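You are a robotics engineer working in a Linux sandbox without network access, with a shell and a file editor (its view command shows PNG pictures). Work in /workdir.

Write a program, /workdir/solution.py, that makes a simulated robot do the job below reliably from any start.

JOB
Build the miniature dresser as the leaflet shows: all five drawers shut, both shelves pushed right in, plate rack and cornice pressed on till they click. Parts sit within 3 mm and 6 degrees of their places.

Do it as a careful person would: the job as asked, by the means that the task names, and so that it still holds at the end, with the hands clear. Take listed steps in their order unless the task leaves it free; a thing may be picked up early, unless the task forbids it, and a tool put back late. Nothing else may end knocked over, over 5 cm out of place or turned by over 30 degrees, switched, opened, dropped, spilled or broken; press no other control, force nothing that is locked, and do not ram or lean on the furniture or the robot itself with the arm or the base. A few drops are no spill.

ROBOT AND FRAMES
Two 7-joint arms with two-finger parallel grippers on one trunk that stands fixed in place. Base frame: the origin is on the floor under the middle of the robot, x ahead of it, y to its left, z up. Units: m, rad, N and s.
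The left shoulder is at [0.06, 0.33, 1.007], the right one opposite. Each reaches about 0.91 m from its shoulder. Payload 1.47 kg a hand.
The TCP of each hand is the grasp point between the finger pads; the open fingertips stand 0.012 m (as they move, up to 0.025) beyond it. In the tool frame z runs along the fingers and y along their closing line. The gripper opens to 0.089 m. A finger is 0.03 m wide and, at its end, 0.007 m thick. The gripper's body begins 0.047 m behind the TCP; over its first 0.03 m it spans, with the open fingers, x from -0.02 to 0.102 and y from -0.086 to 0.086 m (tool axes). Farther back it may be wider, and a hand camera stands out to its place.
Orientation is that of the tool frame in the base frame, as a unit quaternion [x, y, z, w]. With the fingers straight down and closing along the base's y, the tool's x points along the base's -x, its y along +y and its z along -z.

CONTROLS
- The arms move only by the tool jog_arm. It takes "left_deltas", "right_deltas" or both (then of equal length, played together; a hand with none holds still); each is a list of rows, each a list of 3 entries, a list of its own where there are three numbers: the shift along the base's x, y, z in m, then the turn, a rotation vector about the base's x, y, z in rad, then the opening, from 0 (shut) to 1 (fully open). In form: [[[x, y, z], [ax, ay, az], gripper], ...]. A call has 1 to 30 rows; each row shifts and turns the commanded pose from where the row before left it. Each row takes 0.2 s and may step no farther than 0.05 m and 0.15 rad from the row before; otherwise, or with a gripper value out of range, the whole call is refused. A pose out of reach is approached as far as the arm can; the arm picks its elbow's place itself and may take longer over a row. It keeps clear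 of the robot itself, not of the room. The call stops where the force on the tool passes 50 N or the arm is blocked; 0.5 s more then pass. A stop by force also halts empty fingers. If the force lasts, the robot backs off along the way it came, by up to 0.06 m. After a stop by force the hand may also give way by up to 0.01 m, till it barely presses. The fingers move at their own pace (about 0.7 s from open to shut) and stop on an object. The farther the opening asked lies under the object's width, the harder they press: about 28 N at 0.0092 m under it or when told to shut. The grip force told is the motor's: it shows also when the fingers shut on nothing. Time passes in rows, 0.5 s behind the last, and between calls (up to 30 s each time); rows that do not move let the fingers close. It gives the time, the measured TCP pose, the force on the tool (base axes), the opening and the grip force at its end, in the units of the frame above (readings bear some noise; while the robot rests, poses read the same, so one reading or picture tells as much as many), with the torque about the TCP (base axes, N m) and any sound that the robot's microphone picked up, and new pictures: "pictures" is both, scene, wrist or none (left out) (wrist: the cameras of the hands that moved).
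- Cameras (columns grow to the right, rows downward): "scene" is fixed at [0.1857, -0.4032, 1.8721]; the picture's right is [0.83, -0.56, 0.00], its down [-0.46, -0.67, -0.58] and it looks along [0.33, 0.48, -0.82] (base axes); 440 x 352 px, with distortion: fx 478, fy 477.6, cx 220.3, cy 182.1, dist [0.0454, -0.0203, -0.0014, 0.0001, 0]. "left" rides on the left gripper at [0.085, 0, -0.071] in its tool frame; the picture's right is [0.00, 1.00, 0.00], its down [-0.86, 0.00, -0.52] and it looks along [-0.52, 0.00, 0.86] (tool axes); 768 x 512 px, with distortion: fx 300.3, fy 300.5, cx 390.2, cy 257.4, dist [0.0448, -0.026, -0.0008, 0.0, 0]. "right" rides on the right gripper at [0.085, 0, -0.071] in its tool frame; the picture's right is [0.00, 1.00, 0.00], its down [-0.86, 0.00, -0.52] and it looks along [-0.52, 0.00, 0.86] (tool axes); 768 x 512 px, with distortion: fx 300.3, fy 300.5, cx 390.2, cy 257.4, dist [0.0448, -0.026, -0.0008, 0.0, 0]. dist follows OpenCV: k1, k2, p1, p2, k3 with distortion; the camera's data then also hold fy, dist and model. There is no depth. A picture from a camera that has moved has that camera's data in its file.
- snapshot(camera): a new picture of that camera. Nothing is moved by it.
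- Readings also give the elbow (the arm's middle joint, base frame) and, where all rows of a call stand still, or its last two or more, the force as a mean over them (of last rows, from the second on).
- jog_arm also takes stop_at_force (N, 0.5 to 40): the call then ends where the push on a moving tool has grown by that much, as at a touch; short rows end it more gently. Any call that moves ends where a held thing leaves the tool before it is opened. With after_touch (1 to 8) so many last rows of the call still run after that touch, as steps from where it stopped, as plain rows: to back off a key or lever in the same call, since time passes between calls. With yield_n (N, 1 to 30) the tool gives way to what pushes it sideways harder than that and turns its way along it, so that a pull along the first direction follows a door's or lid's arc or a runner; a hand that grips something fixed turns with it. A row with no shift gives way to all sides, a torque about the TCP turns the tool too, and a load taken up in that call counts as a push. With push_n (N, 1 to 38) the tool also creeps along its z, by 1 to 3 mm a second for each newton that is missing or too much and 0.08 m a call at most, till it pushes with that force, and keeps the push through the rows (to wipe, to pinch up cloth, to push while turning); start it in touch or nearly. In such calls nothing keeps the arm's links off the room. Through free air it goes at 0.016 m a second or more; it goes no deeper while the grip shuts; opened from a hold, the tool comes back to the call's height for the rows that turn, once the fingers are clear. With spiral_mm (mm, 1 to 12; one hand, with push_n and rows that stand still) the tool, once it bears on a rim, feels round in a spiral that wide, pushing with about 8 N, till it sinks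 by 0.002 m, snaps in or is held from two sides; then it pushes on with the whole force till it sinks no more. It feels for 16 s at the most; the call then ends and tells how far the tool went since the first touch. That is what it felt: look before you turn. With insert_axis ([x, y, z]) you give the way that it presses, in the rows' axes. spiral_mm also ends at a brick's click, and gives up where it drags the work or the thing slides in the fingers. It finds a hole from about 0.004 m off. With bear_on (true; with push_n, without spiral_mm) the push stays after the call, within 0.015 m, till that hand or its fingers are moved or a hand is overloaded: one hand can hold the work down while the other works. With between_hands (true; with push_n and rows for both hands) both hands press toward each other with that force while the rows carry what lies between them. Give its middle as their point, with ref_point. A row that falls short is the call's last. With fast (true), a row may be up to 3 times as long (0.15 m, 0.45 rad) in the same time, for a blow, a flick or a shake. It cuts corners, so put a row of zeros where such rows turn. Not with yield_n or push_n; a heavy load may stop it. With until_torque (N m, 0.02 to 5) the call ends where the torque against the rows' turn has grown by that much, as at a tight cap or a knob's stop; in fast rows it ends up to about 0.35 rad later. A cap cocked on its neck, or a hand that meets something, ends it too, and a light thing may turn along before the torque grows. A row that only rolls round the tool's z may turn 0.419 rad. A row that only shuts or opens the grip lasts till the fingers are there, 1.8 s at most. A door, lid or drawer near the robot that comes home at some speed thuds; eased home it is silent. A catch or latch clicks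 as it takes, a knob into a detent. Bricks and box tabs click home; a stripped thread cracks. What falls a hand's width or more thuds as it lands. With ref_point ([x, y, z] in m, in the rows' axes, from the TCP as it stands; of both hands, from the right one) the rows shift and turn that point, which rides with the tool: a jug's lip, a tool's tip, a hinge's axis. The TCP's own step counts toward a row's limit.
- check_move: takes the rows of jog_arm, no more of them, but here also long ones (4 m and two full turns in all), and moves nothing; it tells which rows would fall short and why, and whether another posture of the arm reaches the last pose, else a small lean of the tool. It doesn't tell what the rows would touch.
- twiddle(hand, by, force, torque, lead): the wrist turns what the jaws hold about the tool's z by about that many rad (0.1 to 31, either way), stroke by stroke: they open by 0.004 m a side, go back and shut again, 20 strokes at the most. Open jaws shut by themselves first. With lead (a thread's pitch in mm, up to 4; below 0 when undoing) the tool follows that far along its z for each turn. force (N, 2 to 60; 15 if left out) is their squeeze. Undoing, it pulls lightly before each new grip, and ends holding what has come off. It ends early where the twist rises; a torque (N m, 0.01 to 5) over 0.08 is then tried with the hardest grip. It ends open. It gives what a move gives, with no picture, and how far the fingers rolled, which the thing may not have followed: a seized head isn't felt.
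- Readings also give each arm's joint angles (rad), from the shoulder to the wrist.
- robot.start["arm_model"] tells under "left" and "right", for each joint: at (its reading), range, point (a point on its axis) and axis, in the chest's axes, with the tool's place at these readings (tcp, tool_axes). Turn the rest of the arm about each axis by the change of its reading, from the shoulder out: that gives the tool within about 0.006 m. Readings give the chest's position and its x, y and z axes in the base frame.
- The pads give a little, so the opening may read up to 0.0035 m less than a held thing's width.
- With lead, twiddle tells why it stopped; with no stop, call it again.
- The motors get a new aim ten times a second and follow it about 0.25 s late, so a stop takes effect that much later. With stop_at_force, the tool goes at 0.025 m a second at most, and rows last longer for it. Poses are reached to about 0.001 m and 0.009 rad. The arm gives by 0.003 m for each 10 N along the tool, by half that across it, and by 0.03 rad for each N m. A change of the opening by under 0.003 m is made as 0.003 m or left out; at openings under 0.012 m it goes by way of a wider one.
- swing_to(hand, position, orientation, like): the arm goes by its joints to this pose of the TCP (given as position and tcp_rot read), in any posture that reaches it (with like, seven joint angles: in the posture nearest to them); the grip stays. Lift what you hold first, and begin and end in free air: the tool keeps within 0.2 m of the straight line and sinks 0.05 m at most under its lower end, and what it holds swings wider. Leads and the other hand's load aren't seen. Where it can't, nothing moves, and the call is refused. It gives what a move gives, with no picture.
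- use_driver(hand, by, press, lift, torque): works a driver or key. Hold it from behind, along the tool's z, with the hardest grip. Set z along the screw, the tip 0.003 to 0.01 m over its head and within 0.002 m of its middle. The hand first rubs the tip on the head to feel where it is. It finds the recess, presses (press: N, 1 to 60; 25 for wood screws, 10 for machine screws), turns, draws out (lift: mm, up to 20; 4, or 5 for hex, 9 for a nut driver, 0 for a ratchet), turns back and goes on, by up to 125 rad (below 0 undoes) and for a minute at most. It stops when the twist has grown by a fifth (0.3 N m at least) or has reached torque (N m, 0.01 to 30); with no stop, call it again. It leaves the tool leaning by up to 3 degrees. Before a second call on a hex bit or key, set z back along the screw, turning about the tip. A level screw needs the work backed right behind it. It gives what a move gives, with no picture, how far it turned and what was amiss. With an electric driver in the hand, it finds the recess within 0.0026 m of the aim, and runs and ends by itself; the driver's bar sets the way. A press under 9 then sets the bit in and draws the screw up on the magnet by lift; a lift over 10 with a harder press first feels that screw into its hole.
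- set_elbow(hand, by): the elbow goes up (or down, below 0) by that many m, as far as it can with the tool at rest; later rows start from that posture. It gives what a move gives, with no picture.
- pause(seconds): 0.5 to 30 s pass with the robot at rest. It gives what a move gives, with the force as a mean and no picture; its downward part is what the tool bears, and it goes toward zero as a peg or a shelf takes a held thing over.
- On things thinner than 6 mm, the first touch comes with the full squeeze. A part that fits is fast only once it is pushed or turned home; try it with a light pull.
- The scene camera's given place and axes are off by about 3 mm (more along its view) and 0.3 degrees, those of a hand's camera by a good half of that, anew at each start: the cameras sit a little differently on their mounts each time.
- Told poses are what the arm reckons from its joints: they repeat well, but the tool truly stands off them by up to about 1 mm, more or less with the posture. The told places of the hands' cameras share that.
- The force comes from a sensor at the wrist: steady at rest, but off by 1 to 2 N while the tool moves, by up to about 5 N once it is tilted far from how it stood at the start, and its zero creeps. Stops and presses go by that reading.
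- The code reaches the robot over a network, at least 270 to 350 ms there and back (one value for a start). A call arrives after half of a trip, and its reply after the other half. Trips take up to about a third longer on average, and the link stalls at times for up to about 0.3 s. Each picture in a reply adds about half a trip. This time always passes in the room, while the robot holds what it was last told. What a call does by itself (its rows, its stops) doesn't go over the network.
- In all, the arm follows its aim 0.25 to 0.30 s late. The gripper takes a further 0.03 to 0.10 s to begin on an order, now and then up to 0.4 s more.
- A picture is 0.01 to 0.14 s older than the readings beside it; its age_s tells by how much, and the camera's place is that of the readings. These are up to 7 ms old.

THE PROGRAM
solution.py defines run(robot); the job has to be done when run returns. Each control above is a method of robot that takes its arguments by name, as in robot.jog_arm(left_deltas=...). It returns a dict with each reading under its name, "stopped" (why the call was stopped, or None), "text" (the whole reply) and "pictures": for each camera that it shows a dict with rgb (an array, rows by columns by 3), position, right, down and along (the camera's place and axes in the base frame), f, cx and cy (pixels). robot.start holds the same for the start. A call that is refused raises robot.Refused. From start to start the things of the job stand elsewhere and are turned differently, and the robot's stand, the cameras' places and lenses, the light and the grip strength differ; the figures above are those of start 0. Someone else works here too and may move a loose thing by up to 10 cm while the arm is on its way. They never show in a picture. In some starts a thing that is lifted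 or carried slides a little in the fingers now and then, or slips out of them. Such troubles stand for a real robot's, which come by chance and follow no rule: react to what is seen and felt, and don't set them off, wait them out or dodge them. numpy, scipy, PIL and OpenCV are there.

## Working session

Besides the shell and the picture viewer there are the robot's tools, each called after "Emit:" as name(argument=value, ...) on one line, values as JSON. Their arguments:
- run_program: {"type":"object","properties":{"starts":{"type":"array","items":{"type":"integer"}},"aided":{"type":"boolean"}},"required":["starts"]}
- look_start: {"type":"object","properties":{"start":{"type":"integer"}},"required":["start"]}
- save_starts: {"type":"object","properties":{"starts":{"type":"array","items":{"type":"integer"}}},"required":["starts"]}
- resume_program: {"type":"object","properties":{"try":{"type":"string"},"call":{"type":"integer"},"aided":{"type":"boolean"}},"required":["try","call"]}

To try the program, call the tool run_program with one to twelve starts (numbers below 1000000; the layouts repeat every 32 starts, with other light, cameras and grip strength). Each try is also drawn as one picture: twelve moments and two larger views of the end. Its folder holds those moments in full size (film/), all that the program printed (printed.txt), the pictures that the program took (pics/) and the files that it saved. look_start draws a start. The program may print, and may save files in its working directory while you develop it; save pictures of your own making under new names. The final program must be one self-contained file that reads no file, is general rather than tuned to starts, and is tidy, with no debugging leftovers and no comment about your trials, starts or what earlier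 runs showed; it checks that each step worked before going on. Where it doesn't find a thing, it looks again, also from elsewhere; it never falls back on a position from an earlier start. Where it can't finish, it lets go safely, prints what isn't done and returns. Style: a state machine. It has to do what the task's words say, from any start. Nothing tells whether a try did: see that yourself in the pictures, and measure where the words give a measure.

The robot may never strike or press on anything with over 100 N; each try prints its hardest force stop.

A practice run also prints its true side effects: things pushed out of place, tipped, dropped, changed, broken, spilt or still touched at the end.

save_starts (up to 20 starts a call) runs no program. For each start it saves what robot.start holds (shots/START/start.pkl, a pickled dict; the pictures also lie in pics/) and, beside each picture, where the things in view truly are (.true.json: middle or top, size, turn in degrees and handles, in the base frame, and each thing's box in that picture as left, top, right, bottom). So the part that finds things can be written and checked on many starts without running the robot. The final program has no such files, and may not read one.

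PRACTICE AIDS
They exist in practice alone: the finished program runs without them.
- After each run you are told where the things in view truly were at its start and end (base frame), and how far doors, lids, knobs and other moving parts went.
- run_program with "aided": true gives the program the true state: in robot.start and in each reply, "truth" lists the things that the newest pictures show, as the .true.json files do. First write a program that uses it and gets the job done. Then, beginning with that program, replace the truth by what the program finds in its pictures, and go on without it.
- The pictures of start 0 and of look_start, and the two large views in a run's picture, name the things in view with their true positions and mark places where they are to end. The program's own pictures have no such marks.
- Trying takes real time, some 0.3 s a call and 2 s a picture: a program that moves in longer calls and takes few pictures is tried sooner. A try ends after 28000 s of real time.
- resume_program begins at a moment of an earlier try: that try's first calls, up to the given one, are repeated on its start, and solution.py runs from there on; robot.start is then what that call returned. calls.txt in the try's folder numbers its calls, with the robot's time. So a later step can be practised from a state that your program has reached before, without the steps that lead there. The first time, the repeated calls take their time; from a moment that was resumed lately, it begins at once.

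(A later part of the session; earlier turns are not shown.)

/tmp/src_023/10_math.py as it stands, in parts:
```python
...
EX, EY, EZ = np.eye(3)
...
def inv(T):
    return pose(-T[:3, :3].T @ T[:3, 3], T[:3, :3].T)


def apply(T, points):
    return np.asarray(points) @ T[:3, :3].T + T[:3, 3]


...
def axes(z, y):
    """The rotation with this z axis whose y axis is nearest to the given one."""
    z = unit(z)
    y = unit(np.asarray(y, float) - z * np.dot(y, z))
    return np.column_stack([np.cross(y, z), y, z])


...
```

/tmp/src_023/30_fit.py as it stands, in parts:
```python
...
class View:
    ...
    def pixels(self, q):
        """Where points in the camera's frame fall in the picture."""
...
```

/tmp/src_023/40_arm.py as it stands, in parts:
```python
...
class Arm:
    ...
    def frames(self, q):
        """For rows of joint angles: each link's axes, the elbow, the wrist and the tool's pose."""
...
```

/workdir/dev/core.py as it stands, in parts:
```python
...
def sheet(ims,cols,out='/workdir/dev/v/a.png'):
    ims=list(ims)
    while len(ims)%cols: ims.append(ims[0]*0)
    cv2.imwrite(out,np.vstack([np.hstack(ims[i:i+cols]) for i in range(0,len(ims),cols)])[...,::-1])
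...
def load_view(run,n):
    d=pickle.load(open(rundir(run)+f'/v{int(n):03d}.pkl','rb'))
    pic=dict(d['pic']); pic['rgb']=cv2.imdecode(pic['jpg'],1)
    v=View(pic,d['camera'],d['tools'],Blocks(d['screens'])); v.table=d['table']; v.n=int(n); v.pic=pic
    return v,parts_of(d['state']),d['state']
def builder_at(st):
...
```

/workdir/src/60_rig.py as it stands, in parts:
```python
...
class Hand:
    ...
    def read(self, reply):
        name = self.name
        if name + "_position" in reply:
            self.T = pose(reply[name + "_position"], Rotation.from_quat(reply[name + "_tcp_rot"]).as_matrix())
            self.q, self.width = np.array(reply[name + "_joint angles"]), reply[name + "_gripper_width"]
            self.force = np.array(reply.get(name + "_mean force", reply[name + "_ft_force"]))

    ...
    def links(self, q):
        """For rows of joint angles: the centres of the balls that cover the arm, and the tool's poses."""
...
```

```bash
cd /workdir; cat src/90_run.py; cat src/25_blocks.py; cat dev/t_arm.py; cat dev/x_arm.py
```

```text
# ---------------------------------------------------------------- the state machine

State = enum.Enum("State", "ORIENT SURVEY PLAN FETCH DELIVER SEAT CHECK REVIEW RECOVER GIVE_UP DONE")
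# How far out of its slot a part may show: at a first look, at most, and once it has clicked.
HOME, NEARLY_HOME, LATCHED = 1.3 * MM, 2.2 * MM, 3.5 * MM


class Builder(Handler):
    """Each state is a method that does one step and gives the next state. Any trouble leads to RECOVER."""

    def __init__(self, robot):
        super().__init__(robot)
        self.part = self.slot = None
        self.searches, self.setbacks, self.reviewed = 0, 0, False
        self.steps, self.pushes = collections.Counter(), collections.Counter()

    def run(self):
        state = State.ORIENT
        while state is not State.DONE:
            self.steps[self.slot] += 1
            if self.steps[self.slot] > 90:
                state = State.GIVE_UP
            try:
                following = getattr(self, "on_" + state.name.lower())()
                self.setbacks *= state in (State.PLAN, State.RECOVER)
                state = following
            except Trouble as trouble:
                print(f"{state.name}: {trouble}")
                state = State.DONE if state is State.GIVE_UP else State.RECOVER

    def on_orient(self):
        """Finds the table; if the first pictures don't show it, from a little aside."""
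        if self.find_table(self.rig.robot.start["pictures"]):
            return State.SURVEY
        for step in (0.04, -0.08, 0.04):
            for hand in self.hands:
                self.jog(hand, [moved(hand.T, (0.02, step, 0))])
            pictures = {}
            for camera in ("scene", "left", "right"):
                self.rig.call("snapshot", camera=camera)
                pictures.update(self.rig.reply["pictures"])
            if self.find_table(pictures):
                return State.SURVEY
        return State.GIVE_UP

    def on_survey(self):
        """Looks for the missing parts: first where they were last, then all over the table."""
        if self.gone:
            self.searches = min(self.searches, 2)
            self.look_around(self.gone.pop())
        else:
            self.searches += 1
            self.survey((0, 35, -35)[(self.searches - 1) % 3])
        return State.PLAN

    def on_plan(self):
        """Turns to the leaflet's next slot, once everything is found and nothing is in hand."""
        self.slot = slot = next((slot for slot in SLOTS if slot not in self.done), None)
        self.part = next((part for part in self.parts if part.hand), None)
        if not any(self.missing(kind) for kind in KIT):
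            self.searches, self.gone = 0, []
        elif self.gone or self.searches < 3:
            return State.SURVEY
        if not self.dresser:
            return State.GIVE_UP
        if slot is None:
            return State.REVIEW
        if self.part:
            return State.DELIVER
        if slot in self.fitted:
            return State.CHECK if self.stands() else State.FETCH
        return State.FETCH if any(part.kind is slot.kind for part in self.parts) else State.GIVE_UP

    def aims_for(self, part, site):
        """The aims that would finish with a part for now, or none if it only has to be put aside."""
        if part is self.dresser:
            return [] if self.blockers(ZONE.at(site)) else [self.table_aim(site)]
        ready = np.array_equal(site, self.dresser.T) and not set(self.blockers(ZONE.at(site))) - {part}
        wanted = part.kind is self.slot.kind and self.slot not in self.fitted
        return self.slot_aims(self.slot) if ready and wanted and part.tries < 11 else []

    def move_for(self, part, site):
        """The best move of a part: to its aim, if need be by way of the other hand, else to a free place."""
        holds, aims = self.holds(part), self.aims_for(part, site)
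        if not holds:
            return None
        move = aims and self.direct(part, holds, aims)
        if aims and not move and (part.kind not in DRAWERS or len(part.old_places) > 2):
            move = self.relayed(part, holds, aims)
        if move:
            return move
        if aims and part is not self.dresser and not self.reachable_slot(part, aims):
            self.bad_sites.append(self.dresser.T)
        spots = self.spot_aims(part, site)
        moves = itertools.chain((self.direct(part, holds, [aim]) for aim in spots[:40]), (self.relayed(part, holds, [aim]) for aim in spots[:6]))
        return next(filter(None, moves), None)

    def reachable_slot(self, part, aims):
        drops = self.drops(part, aims, part.kind.grips)
        return any(self.reachable(hand, drops, [part]) for hand in self.hands)

    def on_fetch(self):
        """Takes up what is in the way, or the dresser if it has to move, or the part for the slot."""
        site = self.site()
        wanted = [part for part in self.parts if part.kind is self.slot.kind]
        wanted.sort(key=lambda part: gap(part.T, site)[0] + 0.1 * len(part.failed_grips) - part.T[2, 2])
        crowd = [part for part in self.blockers(self.keep_clear) if part is not self.crowded]
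        parts = crowd or self.blockers(ZONE.at(site)) or (wanted if np.array_equal(site, self.dresser.T) else [self.dresser])
        for self.part in parts:
            move = self.move_for(self.part, site)
            if move:
                if not self.take(self.part, move.pick):
                    return State.PLAN
                if self.part is self.crowded:
                    self.keep_clear, self.crowded = Blocks(), None
                return State.DELIVER
        self.clear_way_to(parts[0])
        return State.PLAN

    def on_deliver(self):
        """Takes the held part one step on: to the other hand, onto the table or into its slot.

        After many tries it is set down to be taken afresh, and in the end put down just anyhow.
        """
        part = self.part
        part.tries += 1
        self.check(self.holder(part))
        move = part.tries < 20 and self.move_for(part, self.site())
        if not move:
            self.put_down(part)
        elif move.meeting:
            self.hand_over(part, move)
        elif not move.drop.aim.slot:
            self.set_down(part, move.drop)
        elif self.mount(part, move.drop):
            return State.SEAT if part.kind in DRAWERS else State.CHECK
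        return State.PLAN

    def on_seat(self):
        slot = self.slot
        self.pushes[slot] += 1
        if self.pushes[slot] > 7:
            return State.GIVE_UP
        if slot.pressed:
            self.press_again(slot)
        else:
            self.push_home(slot, slot.kind is SHELF or self.pushes[slot] > 2)
        return State.CHECK

    def on_check(self):
        """A part counts as in place when it shows right home. One that is to click must have done so, or withstood firm presses."""
        slot = self.slot
        for sides in ((-40, 40), (0,)):
            view = self.view_slot(slot, sides)
            out = self.gauge(slot, view)
            if out is not None:
                break
        if slot in self.clicked and (out is None or out < LATCHED or self.pushes[slot] > 1):
            out = 0.0
        self.fit(slot, out)
        if out is None:
            self.gone.append((self.dresser.T @ slot.out(slot.free))[:3, 3])
            raise Trouble(f"the {slot.name} isn't in its place")
        silent = slot.pressed and slot not in self.clicked and self.pushes[slot] < 2
        if silent or out > (NEARLY_HOME if self.reviewed or self.pushes[slot] > 1 else HOME):
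            return State.SEAT
        for other in [other for other in self.fitted if other not in self.done]:
            if other is slot or (self.reviewed and not other.pressed and (self.gauge(other, view) or 1) < HOME):
                self.fit(other, 0.0)
                self.done.add(other)
        for memory in (self.ghosts, *(hand.shunned for hand in self.hands)):
            memory.clear()
        return State.PLAN

    def on_review(self):
        """Has every slot checked once more, and then clears the hands."""
        if not self.reviewed:
            self.reviewed = True
            self.done.clear()
            return State.PLAN
        for hand in self.hands:
            self.park(hand)
        print("The dresser is built.")
        return State.DONE

    def on_recover(self):
        """Backs the hands out of tight places; after several troubles in a row, well away."""
        self.setbacks += 1
        for part in self.parts:
            part.tries += 2 * bool(part.hand)
        for hand in reversed(list(self.ways_out)):
            self.leave(hand)
        for hand in self.parking if self.setbacks > 2 else ():
            if hand.T[2, 3] < TABLE_TOP + 0.25:
                self.jog(hand, [moved(hand.T, EZ * 0.03)], 0.008)
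            with contextlib.suppress(Blocked):
                self.park(hand)
        return State.PLAN if self.bench else State.GIVE_UP

    def on_give_up(self):
        print("Not done:", ", ".join(slot.name for slot in SLOTS if slot not in self.done) or "clearing the hands")
        for hand in reversed(list(self.ways_out)):
            with contextlib.suppress(Trouble):
                self.leave(hand)
        for hand in self.parking:
            with contextlib.suppress(Trouble):
                if self.load(hand):
                    self.put_down(self.load(hand))
                self.park(hand)
        return State.DONE


def run(robot):
    Builder(robot).run()


class Blocks:
    """Boxes with rounded edges, for telling what would be touched and what is hidden."""

    def __init__(self, rows=()):
        """Each row holds a pose, the three half sizes and the rounding."""
        self.rows = list(rows)
        self.poses = np.reshape([row[0] for row in self.rows], (-1, 4, 4))
        self.halves = np.reshape([row[1] for row in self.rows], (-1, 3))
        self.rounds = np.array([row[2] for row in self.rows], float)

    @staticmethod
    def of(*limits):
        """From the limits x0, x1, y0, y1, z0, z1 of each box, in mm."""
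        pairs = np.reshape(limits, (-1, 3, 2)) * MM
        return Blocks((pose(pair.mean(1)), np.ptp(pair, axis=1) / 2, 0.0) for pair in pairs)

    @staticmethod
    def rod(a, b, radius):
        frame = pose((a + b) / 2, axes(b - a, (0.31, 0.57, 0.76)))
        return Blocks([(frame, (0, 0, np.linalg.norm(b - a) / 2), radius)])

    def __add__(self, other):
        return Blocks(self.rows + other.rows)

    def at(self, T, grown=0.0):
        return Blocks((T @ frame, half, rounding + grown) for frame, half, rounding in self.rows)

    def local(self, points, which=slice(None)):
        poses = self.poses[which]
        turned = points.astype(np.float32) @ poses[:, :3, :3].transpose(1, 2, 0).reshape(3, -1).astype(np.float32)
        origins = np.einsum("bi,bij->jb", poses[:, :3, 3], poses[:, :3, :3]).astype(np.float32)
        return turned.reshape(len(points), 3, len(poses)) - origins

    def distance(self, points, which=slice(None)):
        """From each point to each box; below zero inside."""
        out = np.abs(self.local(points, which)) - self.halves[which].T.astype(np.float32)
        deepest = np.minimum(np.maximum(np.maximum(out[:, 0], out[:, 1]), out[:, 2]), 0)
        out = np.maximum(out, 0) ** 2
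        return np.sqrt(out[:, 0] + out[:, 1] + out[:, 2]) + deepest - self.rounds[which]

    def clearance(self, centres, radii, enough=0.05):
        """For each row of balls, the least gap to any box."""
        gaps = np.full(len(centres), enough)
        for start in range(0, len(centres) if self.rows else 0, 24):
            some = centres[start:start + 24]
            middle = some.mean(1)
            extent = (np.linalg.norm(some - middle[:, None], axis=2) + radii).max(1)
            near = (self.distance(middle) < extent[:, None] + enough).any(0)
            if near.any():
                found = self.distance(some.reshape(-1, 3), near).min(1).reshape(some.shape[:2]) - radii
                gaps[start:start + 24] = np.minimum(enough, found.min(1))
        return gaps

    def hides(self, eye, points):
        if not self.rows:
            return np.zeros(len(points), bool)
        start = self.local(eye[None])
        ray = self.local(points) - start
        ray[np.abs(ray) < 1e-9] = 1e-9
        size = (self.halves.T + self.rounds).astype(np.float32)
        one, two = (-size - start) / ray, (size - start) / ray
        enter, leave = np.minimum(one, two).max(1), np.maximum(one, two).min(1)
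        return ((enter < leave) & (enter < 1) & (enter > 0)).any(1)

    def balls(self, least=3 * MM, most=22 * MM):
        """Centres and radii of balls that fill the boxes."""
        centres, radii = [], []
        for frame, half, rounding in self.rows:
            radius = np.clip(min(half), least, most)
            lines = [np.linspace(-1, 1, int(np.ceil(1.3 * (h - radius) / radius)) + 1) * (h - radius) if h > radius
                     else [0.0] for h in half]
            centres.extend(apply(frame, list(itertools.product(*lines))))
            radii.extend([1.1 * radius + rounding] * (len(centres) - len(radii)))
        return np.array(centres), np.array(radii)
exec(open('/workdir/dev/core.py').read())
def masks(run,ns):
    vs=[load_view(run,n) for n in ns]
    L=[np.log(v.image+8) for v,_,_ in vs]
    ref=L[0]; L=[l-np.median((l-ref).reshape(-1,3),0) for l in L]
    bg=np.median(L,0); out=[]
    for l in L:
        d=l-bg; m=(np.abs(d).max(2)>0.3)|(np.abs(d[...,2]-d[...,0])>0.17)
        m=cv2.morphologyEx(m.astype(np.uint8),cv2.MORPH_CLOSE,np.ones((5,5),np.uint8)); out.append(cv2.dilate(m,np.ones((2,2),np.uint8)))
    return vs,out
if __name__=='__main__':
  ims=[]
  for n in map(int,sys.argv[2:]):
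    v,parts,st=load_view(sys.argv[1],n); w=builder_at(st); h=w.hands[0]
    im=(255*(np.clip(v.image,0,255)/255)**0.6).astype(np.uint8); im=cv2.resize(im,None,fx=2,fy=2,interpolation=cv2.INTER_CUBIC)
    cen=h.links(h.q)[0][0]; q=apply(inv(v.camera),cen); uv=v.pixels(q)*2+0.5
    for c,u,r in zip(q,uv,h.RADII):
        if c[2]<0.1: continue
        A=axes(c,EX); d=np.linalg.norm(c); ring=c*(1-r*r/d/d)+r*np.sqrt(1-r*r/d/d)*(np.outer(np.cos(np.arange(40)*np.pi/20),A[:,0])+np.outer(np.sin(np.arange(40)*np.pi/20),A[:,1]))
        cv2.polylines(im,[(v.pixels(ring)*2+0.5).astype(np.int32)],True,(255,0,0),1,cv2.LINE_AA)
    ims.append(im[0:660,380:1140])
  sheet(ims,2)
def _xrun(w):
    w.on_orient(); rng=np.random.default_rng(1)
    w.unknown=Blocks.of((0,600,-1400,100,0,130)).at(w.bench.T)+Blocks.of((-1000,600,-50,200,-730,1500)).at(w.bench.T)+LEAFLET.blocks.at(w.leaflet.T,0.06)
    for cam,hand,s,count in ((w.hands[1],w.hands[0],1,30),(w.hands[0],w.hands[1],-1,22)):
        w.park(hand)
        eye=np.array([0.6,-0.42 if s>0 else 0.27,1.22]); target=np.array([0.3,0.18 if s>0 else -0.33,1.17]); best=None
        for roll in range(0,360,30):
            for dz in (0,0.05,-0.05):
                T=pose(eye+EZ*dz,axes(target-eye,-EZ))@turn(EZ*roll*DEG)@turn(-EX*10*DEG)@inv(cam.mount)
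                way=w.planner(cam).best([T])
                if way and w.planner(cam).hand_gap([T])[0]>0.02 and (not best or way.cost<best.cost): best=way
        w.travel(cam,best); n=0
        for _ in range(3000):
            T=pose(rng.uniform((0.2,-0.05 if s>0 else -0.6,0.95),(0.7,0.28 if s>0 else -0.15,1.5)),Rotation.random(random_state=rng).as_matrix())
            P=w.planner(hand,mate=cam.blocks().at(np.eye(4),0.08))
            if P.hand_gap([T])[0]<0.029: continue
            q=hand.arm.postures(T,10*DEG); q=q[hand.arm.slack(q)>0.25]
            q=q[P.arm_gap(q)>0.03] if len(q) else q
            q=q[joint_distance(q,hand.q)<3]
            if not len(q): continue
            q=q[rng.integers(len(q))]
            try: w.swing_along(hand,P.route(q),q)
            except Trouble as e: print(e); continue
            w.snap(cam); n+=1
            if n==count: break
        print(hand.name,n,_N[0])
Builder.run=_xrun
```

```bash
cd /workdir; cat dev/core.py; cat dev/trace.py; ls runs | tail -20; ls runs/*26* | head -80
```

```text
import pickle,glob,sys,time,json
for _f in sorted(glob.glob('/workdir/src/[1-9]*.py')): exec(compile(open(_f).read(),_f,'exec'))
np.set_printoptions(precision=4,suppress=True,linewidth=170)
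def cam_of(p): return pose(p['position'],Rotation.from_matrix(np.column_stack([p['right'],p['down'],p['along']])).as_matrix())
def sheet(ims,cols,out='/workdir/dev/v/a.png'):
    ims=list(ims)
    while len(ims)%cols: ims.append(ims[0]*0)
    cv2.imwrite(out,np.vstack([np.hstack(ims[i:i+cols]) for i in range(0,len(ims),cols)])[...,::-1])
def overlay(view,things,size=(760,400),pad=15,gamma=1.0,full=False,others=()):
    U=[Trace(t,view,[o for o in [*things,*others] if o is not t],5000).uv for t in things]
    U=np.vstack(U); H,W=view.image.shape[:2]
    if full or len(U)==0: lo,hi=np.array([0,0]),np.array([W,H])
    else: lo=np.clip(U.min(0)-pad,0,[W-8,H-8]).astype(int); hi=np.clip(U.max(0)+pad,8,[W,H]).astype(int)
    sc=min(size[0]/(hi[0]-lo[0]),size[1]/(hi[1]-lo[1]))
    im=(255*(np.clip(view.image,0,255)/255)**gamma).astype(np.uint8)
    im=cv2.resize(im[lo[1]:hi[1],lo[0]:hi[0]],None,fx=sc,fy=sc,interpolation=cv2.INTER_CUBIC)
    for u in (U-lo+0.5)*sc-0.5: cv2.circle(im,(int(u[0]*16),int(u[1]*16)),13,(255,0,0),-1,cv2.LINE_AA,4)
    im=np.ascontiguousarray(im[::-1,::-1])
    o=np.zeros((size[1],size[0],3),np.uint8); o[:im.shape[0],:im.shape[1]]=im[:size[1],:size[0]]
    return o
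KINDS={k.name:k for k in KIT}
def rundir(run): return glob.glob('/workdir/runs/%03d_start%s'%(int(run.split('/')[0]),(run+'/*').split('/')[1]))[0]
def true_base(st):
    t=[t for t in st['truth'] if t['name']=='dresser base'][0]
    return upright(*t['centre'],t['yaw']*DEG)@pose(-BASE.shape.centre)
def dd(A,B): o=offset(A,B); return np.round(np.r_[o[:3]/MM,o[3:]/DEG],1)
def parts_of(st):
    parts=[]
    for nm,T,hand,pi,fa,tw in st['parts']:
        p=Part(KINDS[nm],T); p.hand,p.pinched,p.facing,p.twin=hand,pi,fa,tw
        if p.kind is BASE:
            p.kind=assembled({SLOTS[i]:o for i,o in (st['fitted'] if 'fitted' in st else dict.fromkeys(st['filled'],0)).items()}); p.shape=p.kind.shape
        parts.append(p)
    return parts
def load_view(run,n):
    d=pickle.load(open(rundir(run)+f'/v{int(n):03d}.pkl','rb'))
    pic=dict(d['pic']); pic['rgb']=cv2.imdecode(pic['jpg'],1)
    v=View(pic,d['camera'],d['tools'],Blocks(d['screens'])); v.table=d['table']; v.n=int(n); v.pic=pic
    return v,parts_of(d['state']),d['state']
def builder_at(st):
    from types import SimpleNamespace as NS
    start=dict(st['model'])
    for n,T,q,wd in zip(('left','right'),st['T'],st['q'],st['width']):
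        for k,v in (('position',T[:3,3]),('tcp_rot',Rotation.from_matrix(T[:3,:3]).as_quat()),('joint angles',q),('gripper_width',wd),('ft_force',np.zeros(3))): start[n+'_'+k]=v
    w=Builder(NS(start=start)); w.parking=dict(zip(w.hands,st['parking'])); w.furnish(st['bench'],st['leaflet']); w.parts=parts_of(st)
    for h,m,t,a in zip(w.hands,st['mounts'],st['tints'],st['asked']): h.mount,h.tints,h.asked=m,t,a
    w.fitted={SLOTS[i]:o for i,o in st['fitted'].items()}; w.done={SLOTS[i] for i in st['done']}
    w.slot=next((s for s in SLOTS if s not in w.done),None)
    return w
def state(run,n): return pickle.load(open(rundir(run)+'/s%04d.pkl'%n,'rb'))


import pickle,time,traceback,base64,os
np.set_printoptions(precision=2,suppress=True,linewidth=200)
_T0=time.process_time(); _N=[0]; _W=[None]; _log=open('log.txt','w')
def log(*a): print(*a,file=_log,flush=True)
def _p(T): return '(%.3f %.3f %.3f y%.0f t%.0f)'%(*T[:3,3],heading(T[:,0])/DEG,np.arccos(np.clip(T[2,2],-1,1))/DEG)
def _d(A,B): o=offset(A,B); return '[%.1f %.1f %.1f|%.1f %.1f %.1f]'%(*(o[:3]/MM),*(o[3:]/DEG))
def _wrap(cls,name,after=None,before=None):
    f=getattr(cls,name)
    def g(self,*a,**k):
        b=before(self,*a,**k) if before else None
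        r=f(self,*a,**k)
        if after: after(self,r,b,*a,**k)
        return r
    setattr(cls,name,g)
_calls=[0]
def _call(self,r,b,control,**k):
    _calls[0]+=1; t=self.reply['text']
    extra={x:v for x,v in self.reply.items() if 'sound' in x or 'hear' in x}
    snd=[l for l in t.split('\n') if any(w in l for w in('click','thud','sound','hear','crack'))]
    if r or snd or extra: log('    call',_calls[0],control,'STOP' if r else '',(r or '')[:0 if 'as much as was asked' in (r or '') else 200],snd,extra,[(h.force.round(1).tolist(),round(h.width/MM,1)) for h in self.hands])
_wrap(Rig,'call',_call)
_init=View.__init__
def _i(self,picture,*a,**k): _init(self,picture,*a,**k); self.picture=picture
View.__init__=_i
_last=[None]
def _flush():
    if _last[0]:
        n,v=_last[0]; w=_W[0]
        pic={k:x for k,x in v.picture.items() if k!='rgb'}; pic['jpg']=cv2.imencode('.png',np.asarray(v.picture['rgb']))[1]
        pickle.dump(dict(pic=pic,camera=v.camera,tools=v.tools,screens=v.screens.rows,table=v.table,state=_state(w),truth=v.truth),open(f'v{n:03d}.pkl','wb')); _last[0]=None
def _state(w): return dict(parts=[(p.plain.name,p.T,p.hand,p.pinched,p.facing,p.twin) for p in w.parts],fitted={SLOTS.index(s):o for s,o in w.fitted.items()},done=[SLOTS.index(s) for s in w.done],truth=w.rig.reply.get('truth'),bench=w.bench.T,leaflet=w.leaflet.T,
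    mounts=[h.mount for h in w.hands],tints=[h.tints for h in w.hands],asked=[h.asked for h in w.hands],q=[h.q for h in w.hands],T=[h.T for h in w.hands],width=[h.width for h in w.hands],
    parking=[w.parking[h] for h in w.hands],clicked=[SLOTS.index(s) for s in w.clicked],gone=w.gone,model=_W[1],calls=_calls[0])
def _snap(self,r,b,hand): _N[0]+=1; _last[0]=(_N[0],r); r.n=_N[0]; r.truth=self.rig.reply.get('truth')
_wrap(Observer,'snap',_snap,lambda s,h:_flush())
_KN={'dresser base':BASE,'wide dresser drawer':WIDE,'small dresser drawer':SMALL,'plate rack':RACK,'dresser shelf':SHELF,'dresser cornice':CORNICE}
def _tr(s,part):
    T=s.where(part); c=apply(T,part.plain.shape.centre); tt=[t for t in s.rig.reply.get('truth') or [] if _KN.get(t['name']) is part.plain]
    if not tt: return ''
    t=min(tt,key=lambda t:np.linalg.norm(c-t['centre'])); d=np.linalg.norm(c-t['centre'])/MM; a=wrap(heading(T[:,0])-t['yaw']*DEG)/DEG*(t['tilt']<30); b=np.arccos(np.clip(T[2,2],-1,1))/DEG-t['tilt']
    return ' TRUTH off %.0fmm yaw %.0f tilt %.0f'%(d,a,b) if d>4 or abs(a)>4 or abs(b)>4 else ''
_wrap(Observer,'track',lambda s,r,b,part,view,**k:log('    track v%d'%view.n,part.kind.name,part.hand or '','' if r else 'FAILED',_d(b,part.T),'r%.2f'%rating(part,[view],s.others(part))+_tr(s,part)),lambda s,part,*a,**k:part.T)
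_wrap(Observer,'tie',lambda s,r,b,view,part:log('    tie v%d'%view.n,part.kind.name,r,(view.camera-b)[:3,3]/MM),lambda s,view,part:view.camera)
_wrap(Observer,'weigh_facing',lambda s,r,b,part,views:(b[0]<3*DECIDED or b[0]!=part.facing) and log('    facing',part.kind.name,round(b[0]),'->',round(part.facing),'TURNED' if gap(b[1],part.T)[1]>1 else ''),lambda s,part,*a:(part.facing,part.T))
_wrap(Observer,'find',lambda s,r,b,*a:log('    found',[(p.kind.name,_p(p.T@pose(p.shape.centre)),round(p.facing)) for p in s.parts if p not in b]),lambda s,*a:list(s.parts))
_wrap(Mover,'lose',None,lambda s,p:log('    LOSE',p.kind.name,_p(s.where(p)),'v',_N[0]))
def _mis(s,part,slot): return _d(s.dresser.T@slot.seat,s.where(part))+' left %.1f aside %.1f ang %.1f'%tuple(np.array(s.misfit(part,slot))/(MM,MM,DEG))
_wrap(Handler,'measure',lambda s,r,b,part,w=None:log('    measure v%d'%_N[0],_mis(s,part,s.slot),'dresser',_d(b,s.dresser.T)),lambda s,*a:s.dresser and s.dresser.T)
_wrap(Handler,'gauge',lambda s,r,b,slot,view:log('    gauge v%d'%view.n,slot.name,r and round(r/MM,1)))
_wrap(Handler,'bear',lambda s,r,b,hand,f:_calls[0]>b[2] and log('    bear',round(f),hand.name,'calls',_calls[0]-b[2],'df',hand.force-b[1],'moved',(hand.T-b[0])[:3,3]/MM,'aim',(hand.aim-hand.T)[:3,3]/MM),lambda s,hand,f:(hand.T,hand.force,_calls[0]))
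_wrap(Handler,'relax',lambda s,r,b,hand:_calls[0]>b and log('    relax',hand.name,_calls[0]-b,hand.force),lambda s,hand:_calls[0])
_wrap(Handler,'lead_in',lambda s,r,b,*a:log('    lead_in',r,[h.force.round(1).tolist() for h in s.hands]))
_sw=Rig.swing
def _swing(self,hand,q,T=None,splits=2):
    q0=hand.q; n=_calls[0]
    try: r=_sw(self,hand,q,T,splits)
    except Blocked as e:
        o=self.other(hand); line=np.linspace(hand.q,q,9); P=Planner(hand,o.blocks(),hand.width)
        log('    refused',hand.name,q0.round(2).tolist(),q.round(2).tolist(),o.q.round(2).tolist(),'armgap',P.arm_gap(line).min()*1000//1,'handgap',P.hand_gap(hand.arm.frames(line)[3],0.08).min()*1000//1,'now',hand.q.round(2).tolist(),str(e)[:30]); raise
    if _calls[0]>n+1 or joint_distance(hand.q,q)>0.2: log('    swing',hand.name,'calls',_calls[0]-n,'len %.2f dev %.2f'%(joint_distance(q0,q),joint_distance(hand.q,q)),q0.round(2).tolist(),q.round(2).tolist())
    return r
Rig.swing=_swing
def _tell(m):
    if not m: return 'NONE'
    p,d=m.pick,m.drop; f=lambda s:'-' if s is None else ','.join('%g'%round(x,2) for x in s)
    s='%s c%.1f pick %s g%s o%.0f'%(p.hand.name[0],m.cost,f(p.slant),(p.grip.T[:3,3]*1000).round(),p.opening*1000)
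    if m.meeting: s+=' -> %s %s g%s at %s'%(d.hand.name[0],f(d.grip.slant),(d.grip.T[:3,3]*1000).round(),m.meeting.giving.tools[0][:3,3])
    return s+(' slot left %.0f'%(d.aim.left*1000) if d.aim.slot else ' table '+_p(d.aim.poses[-1]))+' o%.0f'%(d.opening*1000)
_wrap(Builder,'move_for',lambda s,r,b,part,site:log('    move',part.kind.name,_tell(r)))
_wrap(Chooser,'best_touch',lambda s,r,b,*a:log('    tips',r and (r.hand.name,round(float(r.cost),1),(inv(s.dresser.T)@r.tools[-1])[:3,2:].T*[[1],[1000]]) and '%s c%.1f %s %s'%(r.hand.name,r.cost,(inv(s.dresser.T)@r.tools[-1])[:3,2],(inv(s.dresser.T)@r.tools[-1])[:3,3]/MM)))
_wrap(Handler,'close',lambda s,r,b,hand,lo,hi,name:log('    closed %.1f (%.1f..%.1f)'%(hand.width/MM,lo/MM,hi/MM),hand.force))
_wrap(Mover,'touch',lambda s,r,b,hand,T,force,*a:log('    touch',force,r,'moved %.1f short %.1f'%(gap(b,hand.T)[0]/MM,gap(T,hand.T)[0]/MM),hand.force),lambda s,hand,*a:hand.T)
_count=collections.Counter()
for _s in State:
    def _b(s,name=_s.name):
        _count[name]+=1
        log('%s %s call %d t=%s cpu %.0f'%(name,s.slot and s.slot.name,_calls[0],s.rig.reply.get('time'),time.process_time()-_T0))
        if s.bench and name in('PLAN','DELIVER','SEAT','CHECK'): pickle.dump(_state(s),open('s%04d.pkl'%_calls[0],'wb'))
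        if len(s.done)>=STOP_AT or sum(_count.values())>MAX_STEPS: raise SystemExit
    if _s is not State.DONE: _wrap(Builder,'on_'+_s.name.lower(),None,_b)
_tinit=Trouble.__init__
def _ti(self,m): _tinit(self,m); log('  TROUBLE',m,'call',_calls[0],'v',_N[0])
Trouble.__init__=_ti
KINDS={k.name:k for k in KIT}
def restore(w,d):
    w.parking=dict(zip(w.hands,d['parking'])); w.furnish(d['bench'],d['leaflet'])
    for h,m,t,a in zip(w.hands,d['mounts'],d['tints'],d['asked']): h.mount,h.tints,h.asked=m,t,a
    for n,T,hand,pi,fa,tw in d['parts']:
        p=Part(KINDS[n],T); p.hand,p.pinched,p.facing,p.twin=hand,pi,fa,tw; w.parts.append(p)
    w.done={SLOTS[i] for i in d['done']}; w.clicked={SLOTS[i] for i in d['clicked']}; w.gone=d['gone']; _calls[0]=d['calls']
    for i,o in d['fitted'].items(): w.fit(SLOTS[i],o)
STOP_AT,MAX_STEPS,RESUME,SKIP=99,250,None,0
def run(robot):
    d=RESUME and min((pickle.loads(base64.b64decode(x)) for x in RESUME.split()),key=lambda d:sum(np.abs(q-robot.start.get(n+'_joint angles',q)).sum() for n,q in zip(('left','right'),d['q'])))
    if d:
        st=dict(robot.start); st.update(d['model'])
        for n,T,q,wd in zip(('left','right'),d['T'],d['q'],d['width']):
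            for k,v in (('position',T[:3,3]),('tcp_rot',Rotation.from_matrix(T[:3,:3]).as_quat()),('joint angles',q),('gripper_width',wd),('ft_force',np.zeros(3))): st.setdefault(n+'_'+k,v)
        robot.start.update(st)
    w=Builder(robot); _W[:]=[w,{k:robot.start[k] for k in('arm_model','chest position')}]
    if d:
        restore(w,d); w.on_orient=lambda:State.PLAN
    try: w.run()
    except SystemExit: pass
    except Exception: traceback.print_exc(file=_log); print(traceback.format_exc()[-700:])
    _flush(); print('done',len(w.done),'cpu %.0f'%(time.process_time()-_T0),'calls',_calls[0],'views',_N[0],[l[-8:] for l in w.rig.reply['text'].split('\n') if 'hardest' in l])
018_start8
019_start8
020_start8
021_start11
022_start8
023_start12
023_start14
023_start15
023_start16
023_start18
023_start19
023_start20
023_start21
023_start22
023_start24
023_start25
023_start9
024_start19
025_start19
026_start2
calls.txt
film
film.png
log.txt
pics
printed.txt
solution.py
v001.pkl
v002.pkl
v003.pkl
v004.pkl
v005.pkl
v006.pkl
v007.pkl
v008.pkl
v009.pkl
v010.pkl
v011.pkl
v012.pkl
```

```bash
cd /workdir; cat > dev/t_arm.py <<'E'
exec(open('/workdir/dev/core.py').read())
def ring(im,v,c,r,col):
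    c=apply(inv(v.camera),c)
    if c[2]<0.1: return
    A=axes(c,EX); d=np.linalg.norm(c); a=np.arange(40)*np.pi/20
    P=c*(1-r*r/d/d)+r*np.sqrt(1-r*r/d/d)*(np.outer(np.cos(a),A[:,0])+np.outer(np.sin(a),A[:,1]))
    cv2.polylines(im,[(v.pixels(P)*2+0.5).astype(np.int32)],True,col,1,cv2.LINE_AA)
if __name__=='__main__':
  ims=[]
  for n in map(int,sys.argv[2:]):
    v,parts,_=load_view(sys.argv[1],n); st=load_view(sys.argv[1],n-1)[2]; w=builder_at(st); h=w.hands[0]
    print(n,h.q.round(2),np.abs(h.T-v.tools['left']).max().round(4))
    im=(255*(np.clip(v.image,0,255)/255)**0.6).astype(np.uint8); im=cv2.resize(im,None,fx=2,fy=2,interpolation=cv2.INTER_CUBIC)
    for i,(c,r) in enumerate(zip(h.links(h.q)[0][0],h.RADII)): ring(im,v,c,r,(255,0,0) if i<11 else (0,160,255))
    R,e,wr,t=h.arm.frames(h.q)
    for P,Rr,col in ((wr[0],R[4][0],(0,200,0)),(e[0],R[3][0],(255,0,255)),(h.arm.shoulder,R[1][0],(255,200,0))):
        uv=(v.pixels(apply(inv(v.camera),np.array([P,P+0.1*Rr[:,1]])))*2+0.5).astype(int)
        cv2.arrowedLine(im,tuple(uv[0]),tuple(uv[1]),col,2,cv2.LINE_AA)
    ims.append(im[0:660,380:1140])
  sheet(ims,2)
E
python3 dev/t_arm.py 26/2 2 3 4 5 6 7
```

```text
2 [ 1.    0.25 -0.66  1.26 -2.47 -1.29 -2.18] 0.0
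3 [0.2  1.15 1.61 1.04 2.34 2.23 2.56] 0.0
4 [ 0.65  1.78  2.73  1.48  2.49  2.22 -2.17] 0.0
5 [0.18 1.34 1.98 1.78 2.57 2.73 0.71] 0.0
6 [-1.49 -0.18  1.5   1.71  1.84  1.26  0.26] 0.0
7 [-1.83 -0.54  1.98  2.18 -1.26 -1.31 -0.46] 0.0
```

View /workdir/dev/v/a.png

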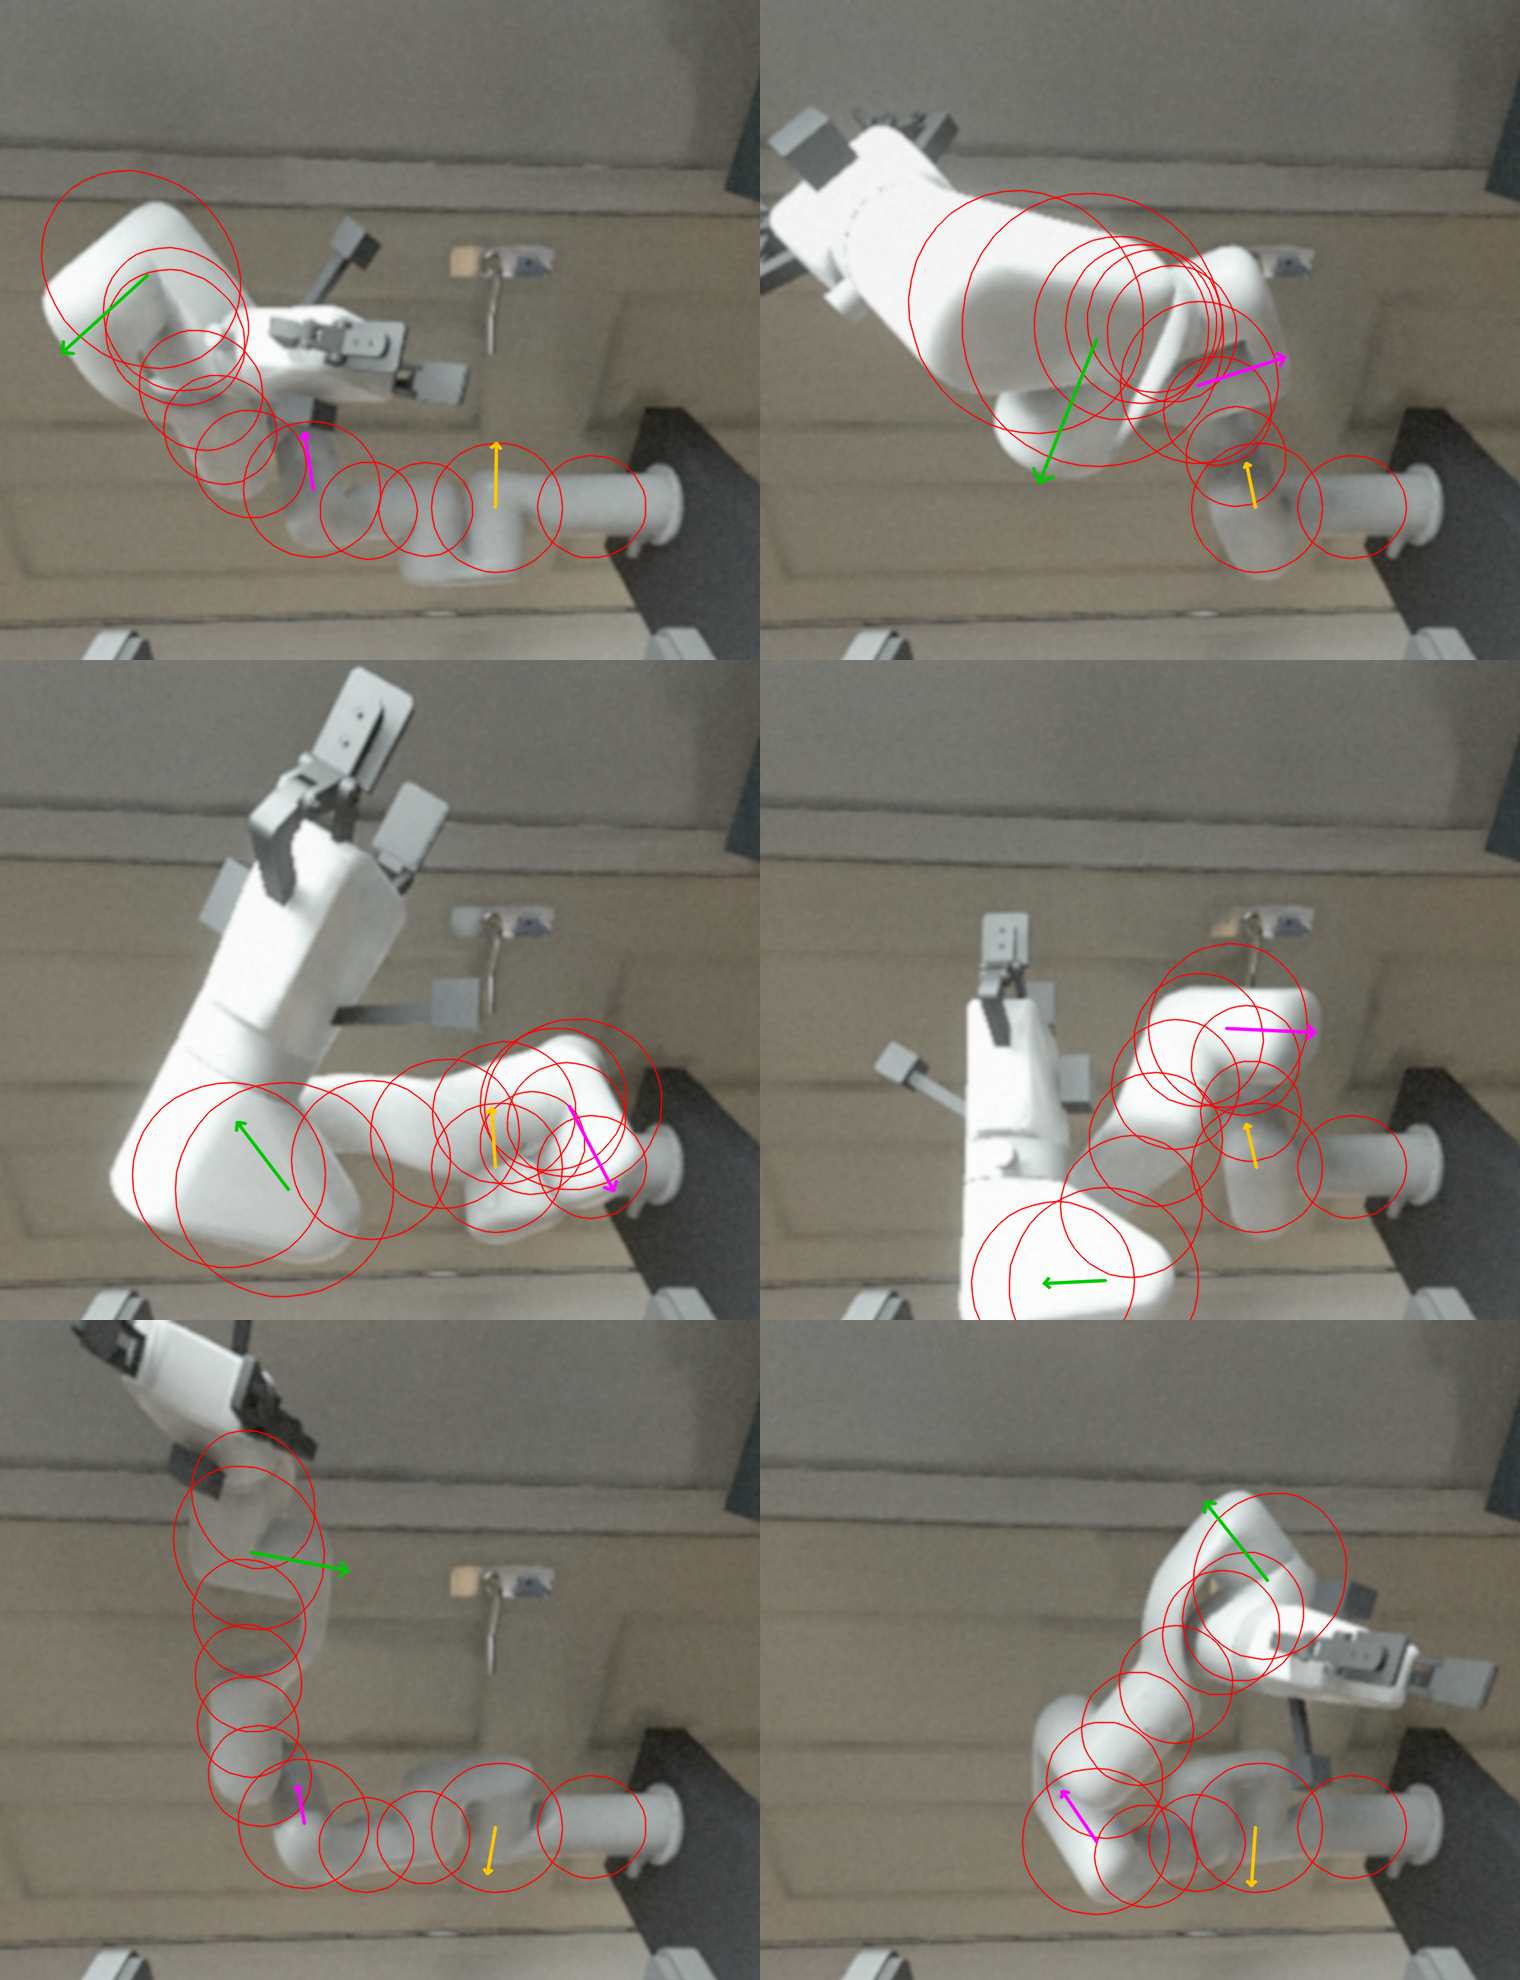

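```bash
cd /workdir; cat dev/sub.py; cat > /tmp/e.py <<'E'
exec(open('/workdir/dev/core.py').read())
w=builder_at(load_view('26/2',3)[2])
for h in w.hands: print(h.arm.upper,h.arm.fore,h.arm.hand,h.arm.sign,h.arm.shoulder,h.arm.low,h.arm.high)
E
python3 /tmp/e.py; cat dev/sim.py; cat dev/mock.py
```

```text
def sub(f,a,b):
    f='/workdir/'+f; s=open(f).read(); assert s.count(a)==1,(f,s.count(a),a); open(f,'w').write(s.replace(a,b,1))
def cut(f,start,end,new):
    """replaces from the text start up to (not including) the text end; end None = to the end of the file"""
    f='/workdir/'+f; s=open(f).read(); assert s.count(start)==1,(f,s.count(start),start); i=s.index(start); j=len(s) if end is None else s.index(end,i+1)
    open(f,'w').write(s[:i]+new+s[j:])
[ 0.0525 -0.      0.293 ] [-0.0775  0.      0.3425] [-0.076  -0.      0.2468] [-1.  1. -1.  1. -1.  1. -1.] [0.06   0.33   1.0071] [-3.0543 -2.0246 -3.0543 -0.0524 -3.0543 -1.6581 -3.0543] [3.0543 2.0595 3.0543 3.1591 3.0543 3.1067 3.0543]
[0.0525 0.     0.293 ] [-0.0775 -0.      0.3425] [-0.0761  0.      0.2468] [1. 1. 1. 1. 1. 1. 1.] [ 0.06   -0.33    1.0071] [-3.0543 -2.0246 -3.0543 -0.0524 -3.0543 -1.6581 -3.0543] [3.0543 2.0595 3.0543 3.1591 3.0543 3.1067 3.0543]
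# kinematic dry run of the whole flow with perfect sight: sim.py "[layouts]" [-v]
exec(open('/workdir/dev/mock.py').read().split("if __name__")[0])
import traceback
V='-v' in sys.argv
class Robot:
    class Refused(Exception): pass
    def __init__(s,n): s.start=Fake(n).start; s.t=0; s.calls=0
    def bind(s,w):
        s.w=w; s.q={h.name:h.q.copy() for h in w.hands}; s.T={h.name:h.T.copy() for h in w.hands}; s.wd={h.name:OPEN for h in w.hands}; s.arm={h.name:h.arm for h in w.hands}; s.stop={h.name:0 for h in w.hands}
    def rep(s):
        s.calls+=1; d={'text':'','stopped':None}
        for n in s.q: d.update({n+'_position':s.T[n][:3,3],n+'_tcp_rot':Rotation.from_matrix(s.T[n][:3,:3]).as_quat(),n+'_joint angles':s.q[n],n+'_gripper_width':s.wd[n],n+'_ft_force':np.zeros(3)})
        return d
    def jog_arm(s,left_deltas=None,right_deltas=None,**k):
        n,rows=('left',left_deltas) if left_deltas else ('right',right_deltas); P=[]
        for a,b,g in rows:
            assert np.linalg.norm(a)<=0.05 and np.linalg.norm(b)<=0.15
            s.T[n]=moved(turned_about(s.T[n],s.T[n][:3,3],b),a); P.append(s.T[n])
        tr,ok=s.arm[n].follow(s.q[n],P); s.q[n]=tr[0,-1]; s.t+=0.2*len(rows)+0.9
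        if s.arm[n].slack(s.q[n])[0]<0: print('    joint limit',n,s.q[n].round(2))
        if g>0: s.stop[n]=0
        s.wd[n]=max(g*OPEN,s.stop[n]); return s.rep()
    def swing_to(s,hand,position,orientation,like):
        s.T[hand]=pose(position,Rotation.from_quat(orientation).as_matrix()); s.q[hand]=np.array(like); s.t+=3; return s.rep()
class Dry(Builder):
    def snap(s,hand): s.rig.robot.t+=0.6; return 1
    def track(s,*a,**k): return True
    def weigh_facing(s,*a): pass
    def notice(s,*a): pass
    def refresh(s,*a): return True
    def measure(s,*a): pass
    def bear(s,*a): s.rig.clicks+=1
    def tie(s,*a): return True
    def gauge(s,*a): return 1e-4
    def on_orient(s): return State.PLAN
    def lose(s,part): print('    lose',part.kind.name); part.T,part.hand=s.where(part),None; rest=part.kind.rests[0]; part.T=upright(*part.T[:2,3],0.73,heading(part.T[:,0]))@rest
    def close(s,hand,least,most,name): s.rig.robot.stop[hand.name]=least; Builder.close(s,hand,least,most,name)
    def move_for(s,part,site):
        t=time.time(); m=Builder.move_for(s,part,site)
        if not part.hand: s.notes.append(part.kind.name[:2]+('?' if not m else ('' if m.drop.aim.slot else '>')+m.pick.hand.name[0].upper()+('+' if m.meeting else '')))
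        if V: print('  ',s.slot.name,'|',part.kind.name,tell(m) if m and m.pick.slant else m and 'held', '%.0fs'%(time.time()-t),flush=True)
        return m
    def hold_down(s,*a):
        r=Builder.hold_down(s,*a)
        if not r: s.notes.append('NOBRACE')
        return r
    def watch(s,*a):
        r=Builder.watch(s,*a)
        if not r: s.notes.append('NOWATCH')
        return r
    def put_down(s,*a): s.notes.append('DUMP'); Builder.put_down(s,*a)
if __name__=='__main__':
  for n in eval(sys.argv[1]):
    w0=world(n); r=Robot(n); w=Dry(r); r.bind(w); w.furnish(w0.bench.T,w0.leaflet.T); w.parts=w0.parts; w.notes=[]; w.searches=3
    for p in w.parts: p.facing=999
    t=time.time()
    try: w.run()
    except Exception: traceback.print_exc()
    print(n,len(w.done),'cpu %.0f t %.0f'%(time.time()-t,r.t),' '.join(w.notes),flush=True)
exec(open('/workdir/dev/core.py').read())
import os
KN={'dresser base':BASE,'wide dresser drawer':WIDE,'small dresser drawer':SMALL,'plate rack':RACK,'dresser shelf':SHELF,'dresser cornice':CORNICE}
class Fake:
    def __init__(s,n): s.start=pickle.load(open(f'/workdir/shots/{int(n)%32}/start.pkl','rb'))
def truth_of(n):
    T={}
    for f in glob.glob(f'/workdir/shots/{n}/**/*.true.json',recursive=True):
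        d=json.load(open(f)); d=d['things'] if isinstance(d,dict) else d
        for t in d: T[(t['name'],tuple(t['centre']))]=t
    return list(T.values())
def true_pose(t):
    k=KN[t['name']]; T=upright(*t['centre'],t['yaw']*DEG)
    if t['tilt']>45: T=T@turn(EX*(90 if t['tilt']>80 else -t['tilt'])*DEG)
    return T@pose(-k.shape.centre)
def world(n,cls=None):
    r=Fake(n); w=(cls or Chooser)(r); f=f'/workdir/dev/bench_{n}.pkl'
    if os.path.exists(f): b=pickle.load(open(f,'rb'))
    else: w.find_table(r.start['pictures']); b=w.bench.T; b=upright(round((b[0,3]-.48)/.05)*.05+.48,round((b[1,3]-.56)/.05)*.05+.56,.73,0); pickle.dump(b,open(f,'wb'))
    f=f'/workdir/dev/found_{n}.pkl'
    w.furnish(b,pickle.load(open(f,'rb'))['leaflet'] if os.path.exists(f) else pickle.load(open(f'/workdir/dev/leaf_{n}.pkl','rb')))
    w.parts=[Part(KN[t['name']],true_pose(t)) for t in truth_of(n) if t['name'] in KN]
    for p in w.parts:
        if p.kind is not RACK: w.settle(p)
        elif n==4: p.T=pickle.load(open('/workdir/dev/rack4.pkl','rb'))
    return w
def tell(m):
    if not m: return 'NONE'
    p,d=m.pick,m.drop
    s='%s c%.1f pick%s g%s o%.0f'%(p.hand.name[0],m.cost,np.round(np.array(p.slant,float),2).tolist(),(p.grip.T[:3,3]*1000).round().tolist(),p.opening*1000)
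    if m.meeting: s+=' -> %s %s g%s at %s c%.1f'%(d.hand.name[0],np.round(np.array(d.grip.slant,float),2).tolist(),(d.grip.T[:3,3]*1000).round().tolist(),m.meeting.giving.tools[0][:3,3].round(2),m.meeting.cost)
    return s+' left %.0f o%.0f'%(getattr(d.aim,'left',0)*1000,d.opening*1000)
if __name__=='__main__':
    only=[KN[k] for k in KN if len(sys.argv)>2 and sys.argv[2] in k]
    for n in eval(sys.argv[1]):
        w=world(n); site=w.site(); bl=w.blockers(ZONE.at(site))
        print(n,len(w.parts),'site',site[:2,3].round(3),round(heading(site[:,0])/DEG),[p.kind.name for p in bl],flush=True)
        for p in bl:
            t=time.time(); H=w.holds(p); m=next(filter(None,(w.direct(p,H,[a]) for a in w.spot_aims(p,site))),None)
            print('   aside',p.kind.name,tell(m),'%.0fs'%(time.time()-t))
            if m: p.T=m.drop.aim.poses[-1]
        if not only or BASE in only:
            t=time.time(); print('   base',tell(w.direct(w.dresser,w.holds(w.dresser),[w.table_aim(site)])),'%.0fs'%(time.time()-t))
        w.dresser.T=site
        for slot in SLOTS:
            p=min((p for p in w.parts if p.kind is slot.kind),key=lambda p:gap(p.T,site)[0],default=None)
            if p is None: print('   no',slot.name); continue
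            if not only or slot.kind in only:
                t=time.time(); H=w.holds(p); t1=time.time(); A=w.slot_aims(slot); m=w.direct(p,H,A) or w.relayed(p,H,A)
                p.T=site@slot.out(m.drop.aim.left if m else 0); pu=w.push(p,slot,0); d=m.drop; br=not slot.pressed and w.brace(d)
                print('  ',slot.name,len(H),tell(m),'push',pu and (pu.hand.name[0],round(float(pu.cost),1)),'brace',br and (round(float(br.cost),1),(inv(site)@br.tools[-1])[:3,2].round(1).tolist(),round((inv(site)@br.tools[-1])[0,3]*1000)),'%.0f+%.0fs'%(t1-t,time.time()-t1),flush=True)
            w.parts.remove(p); w.set_filled(w.filled+[slot])
```

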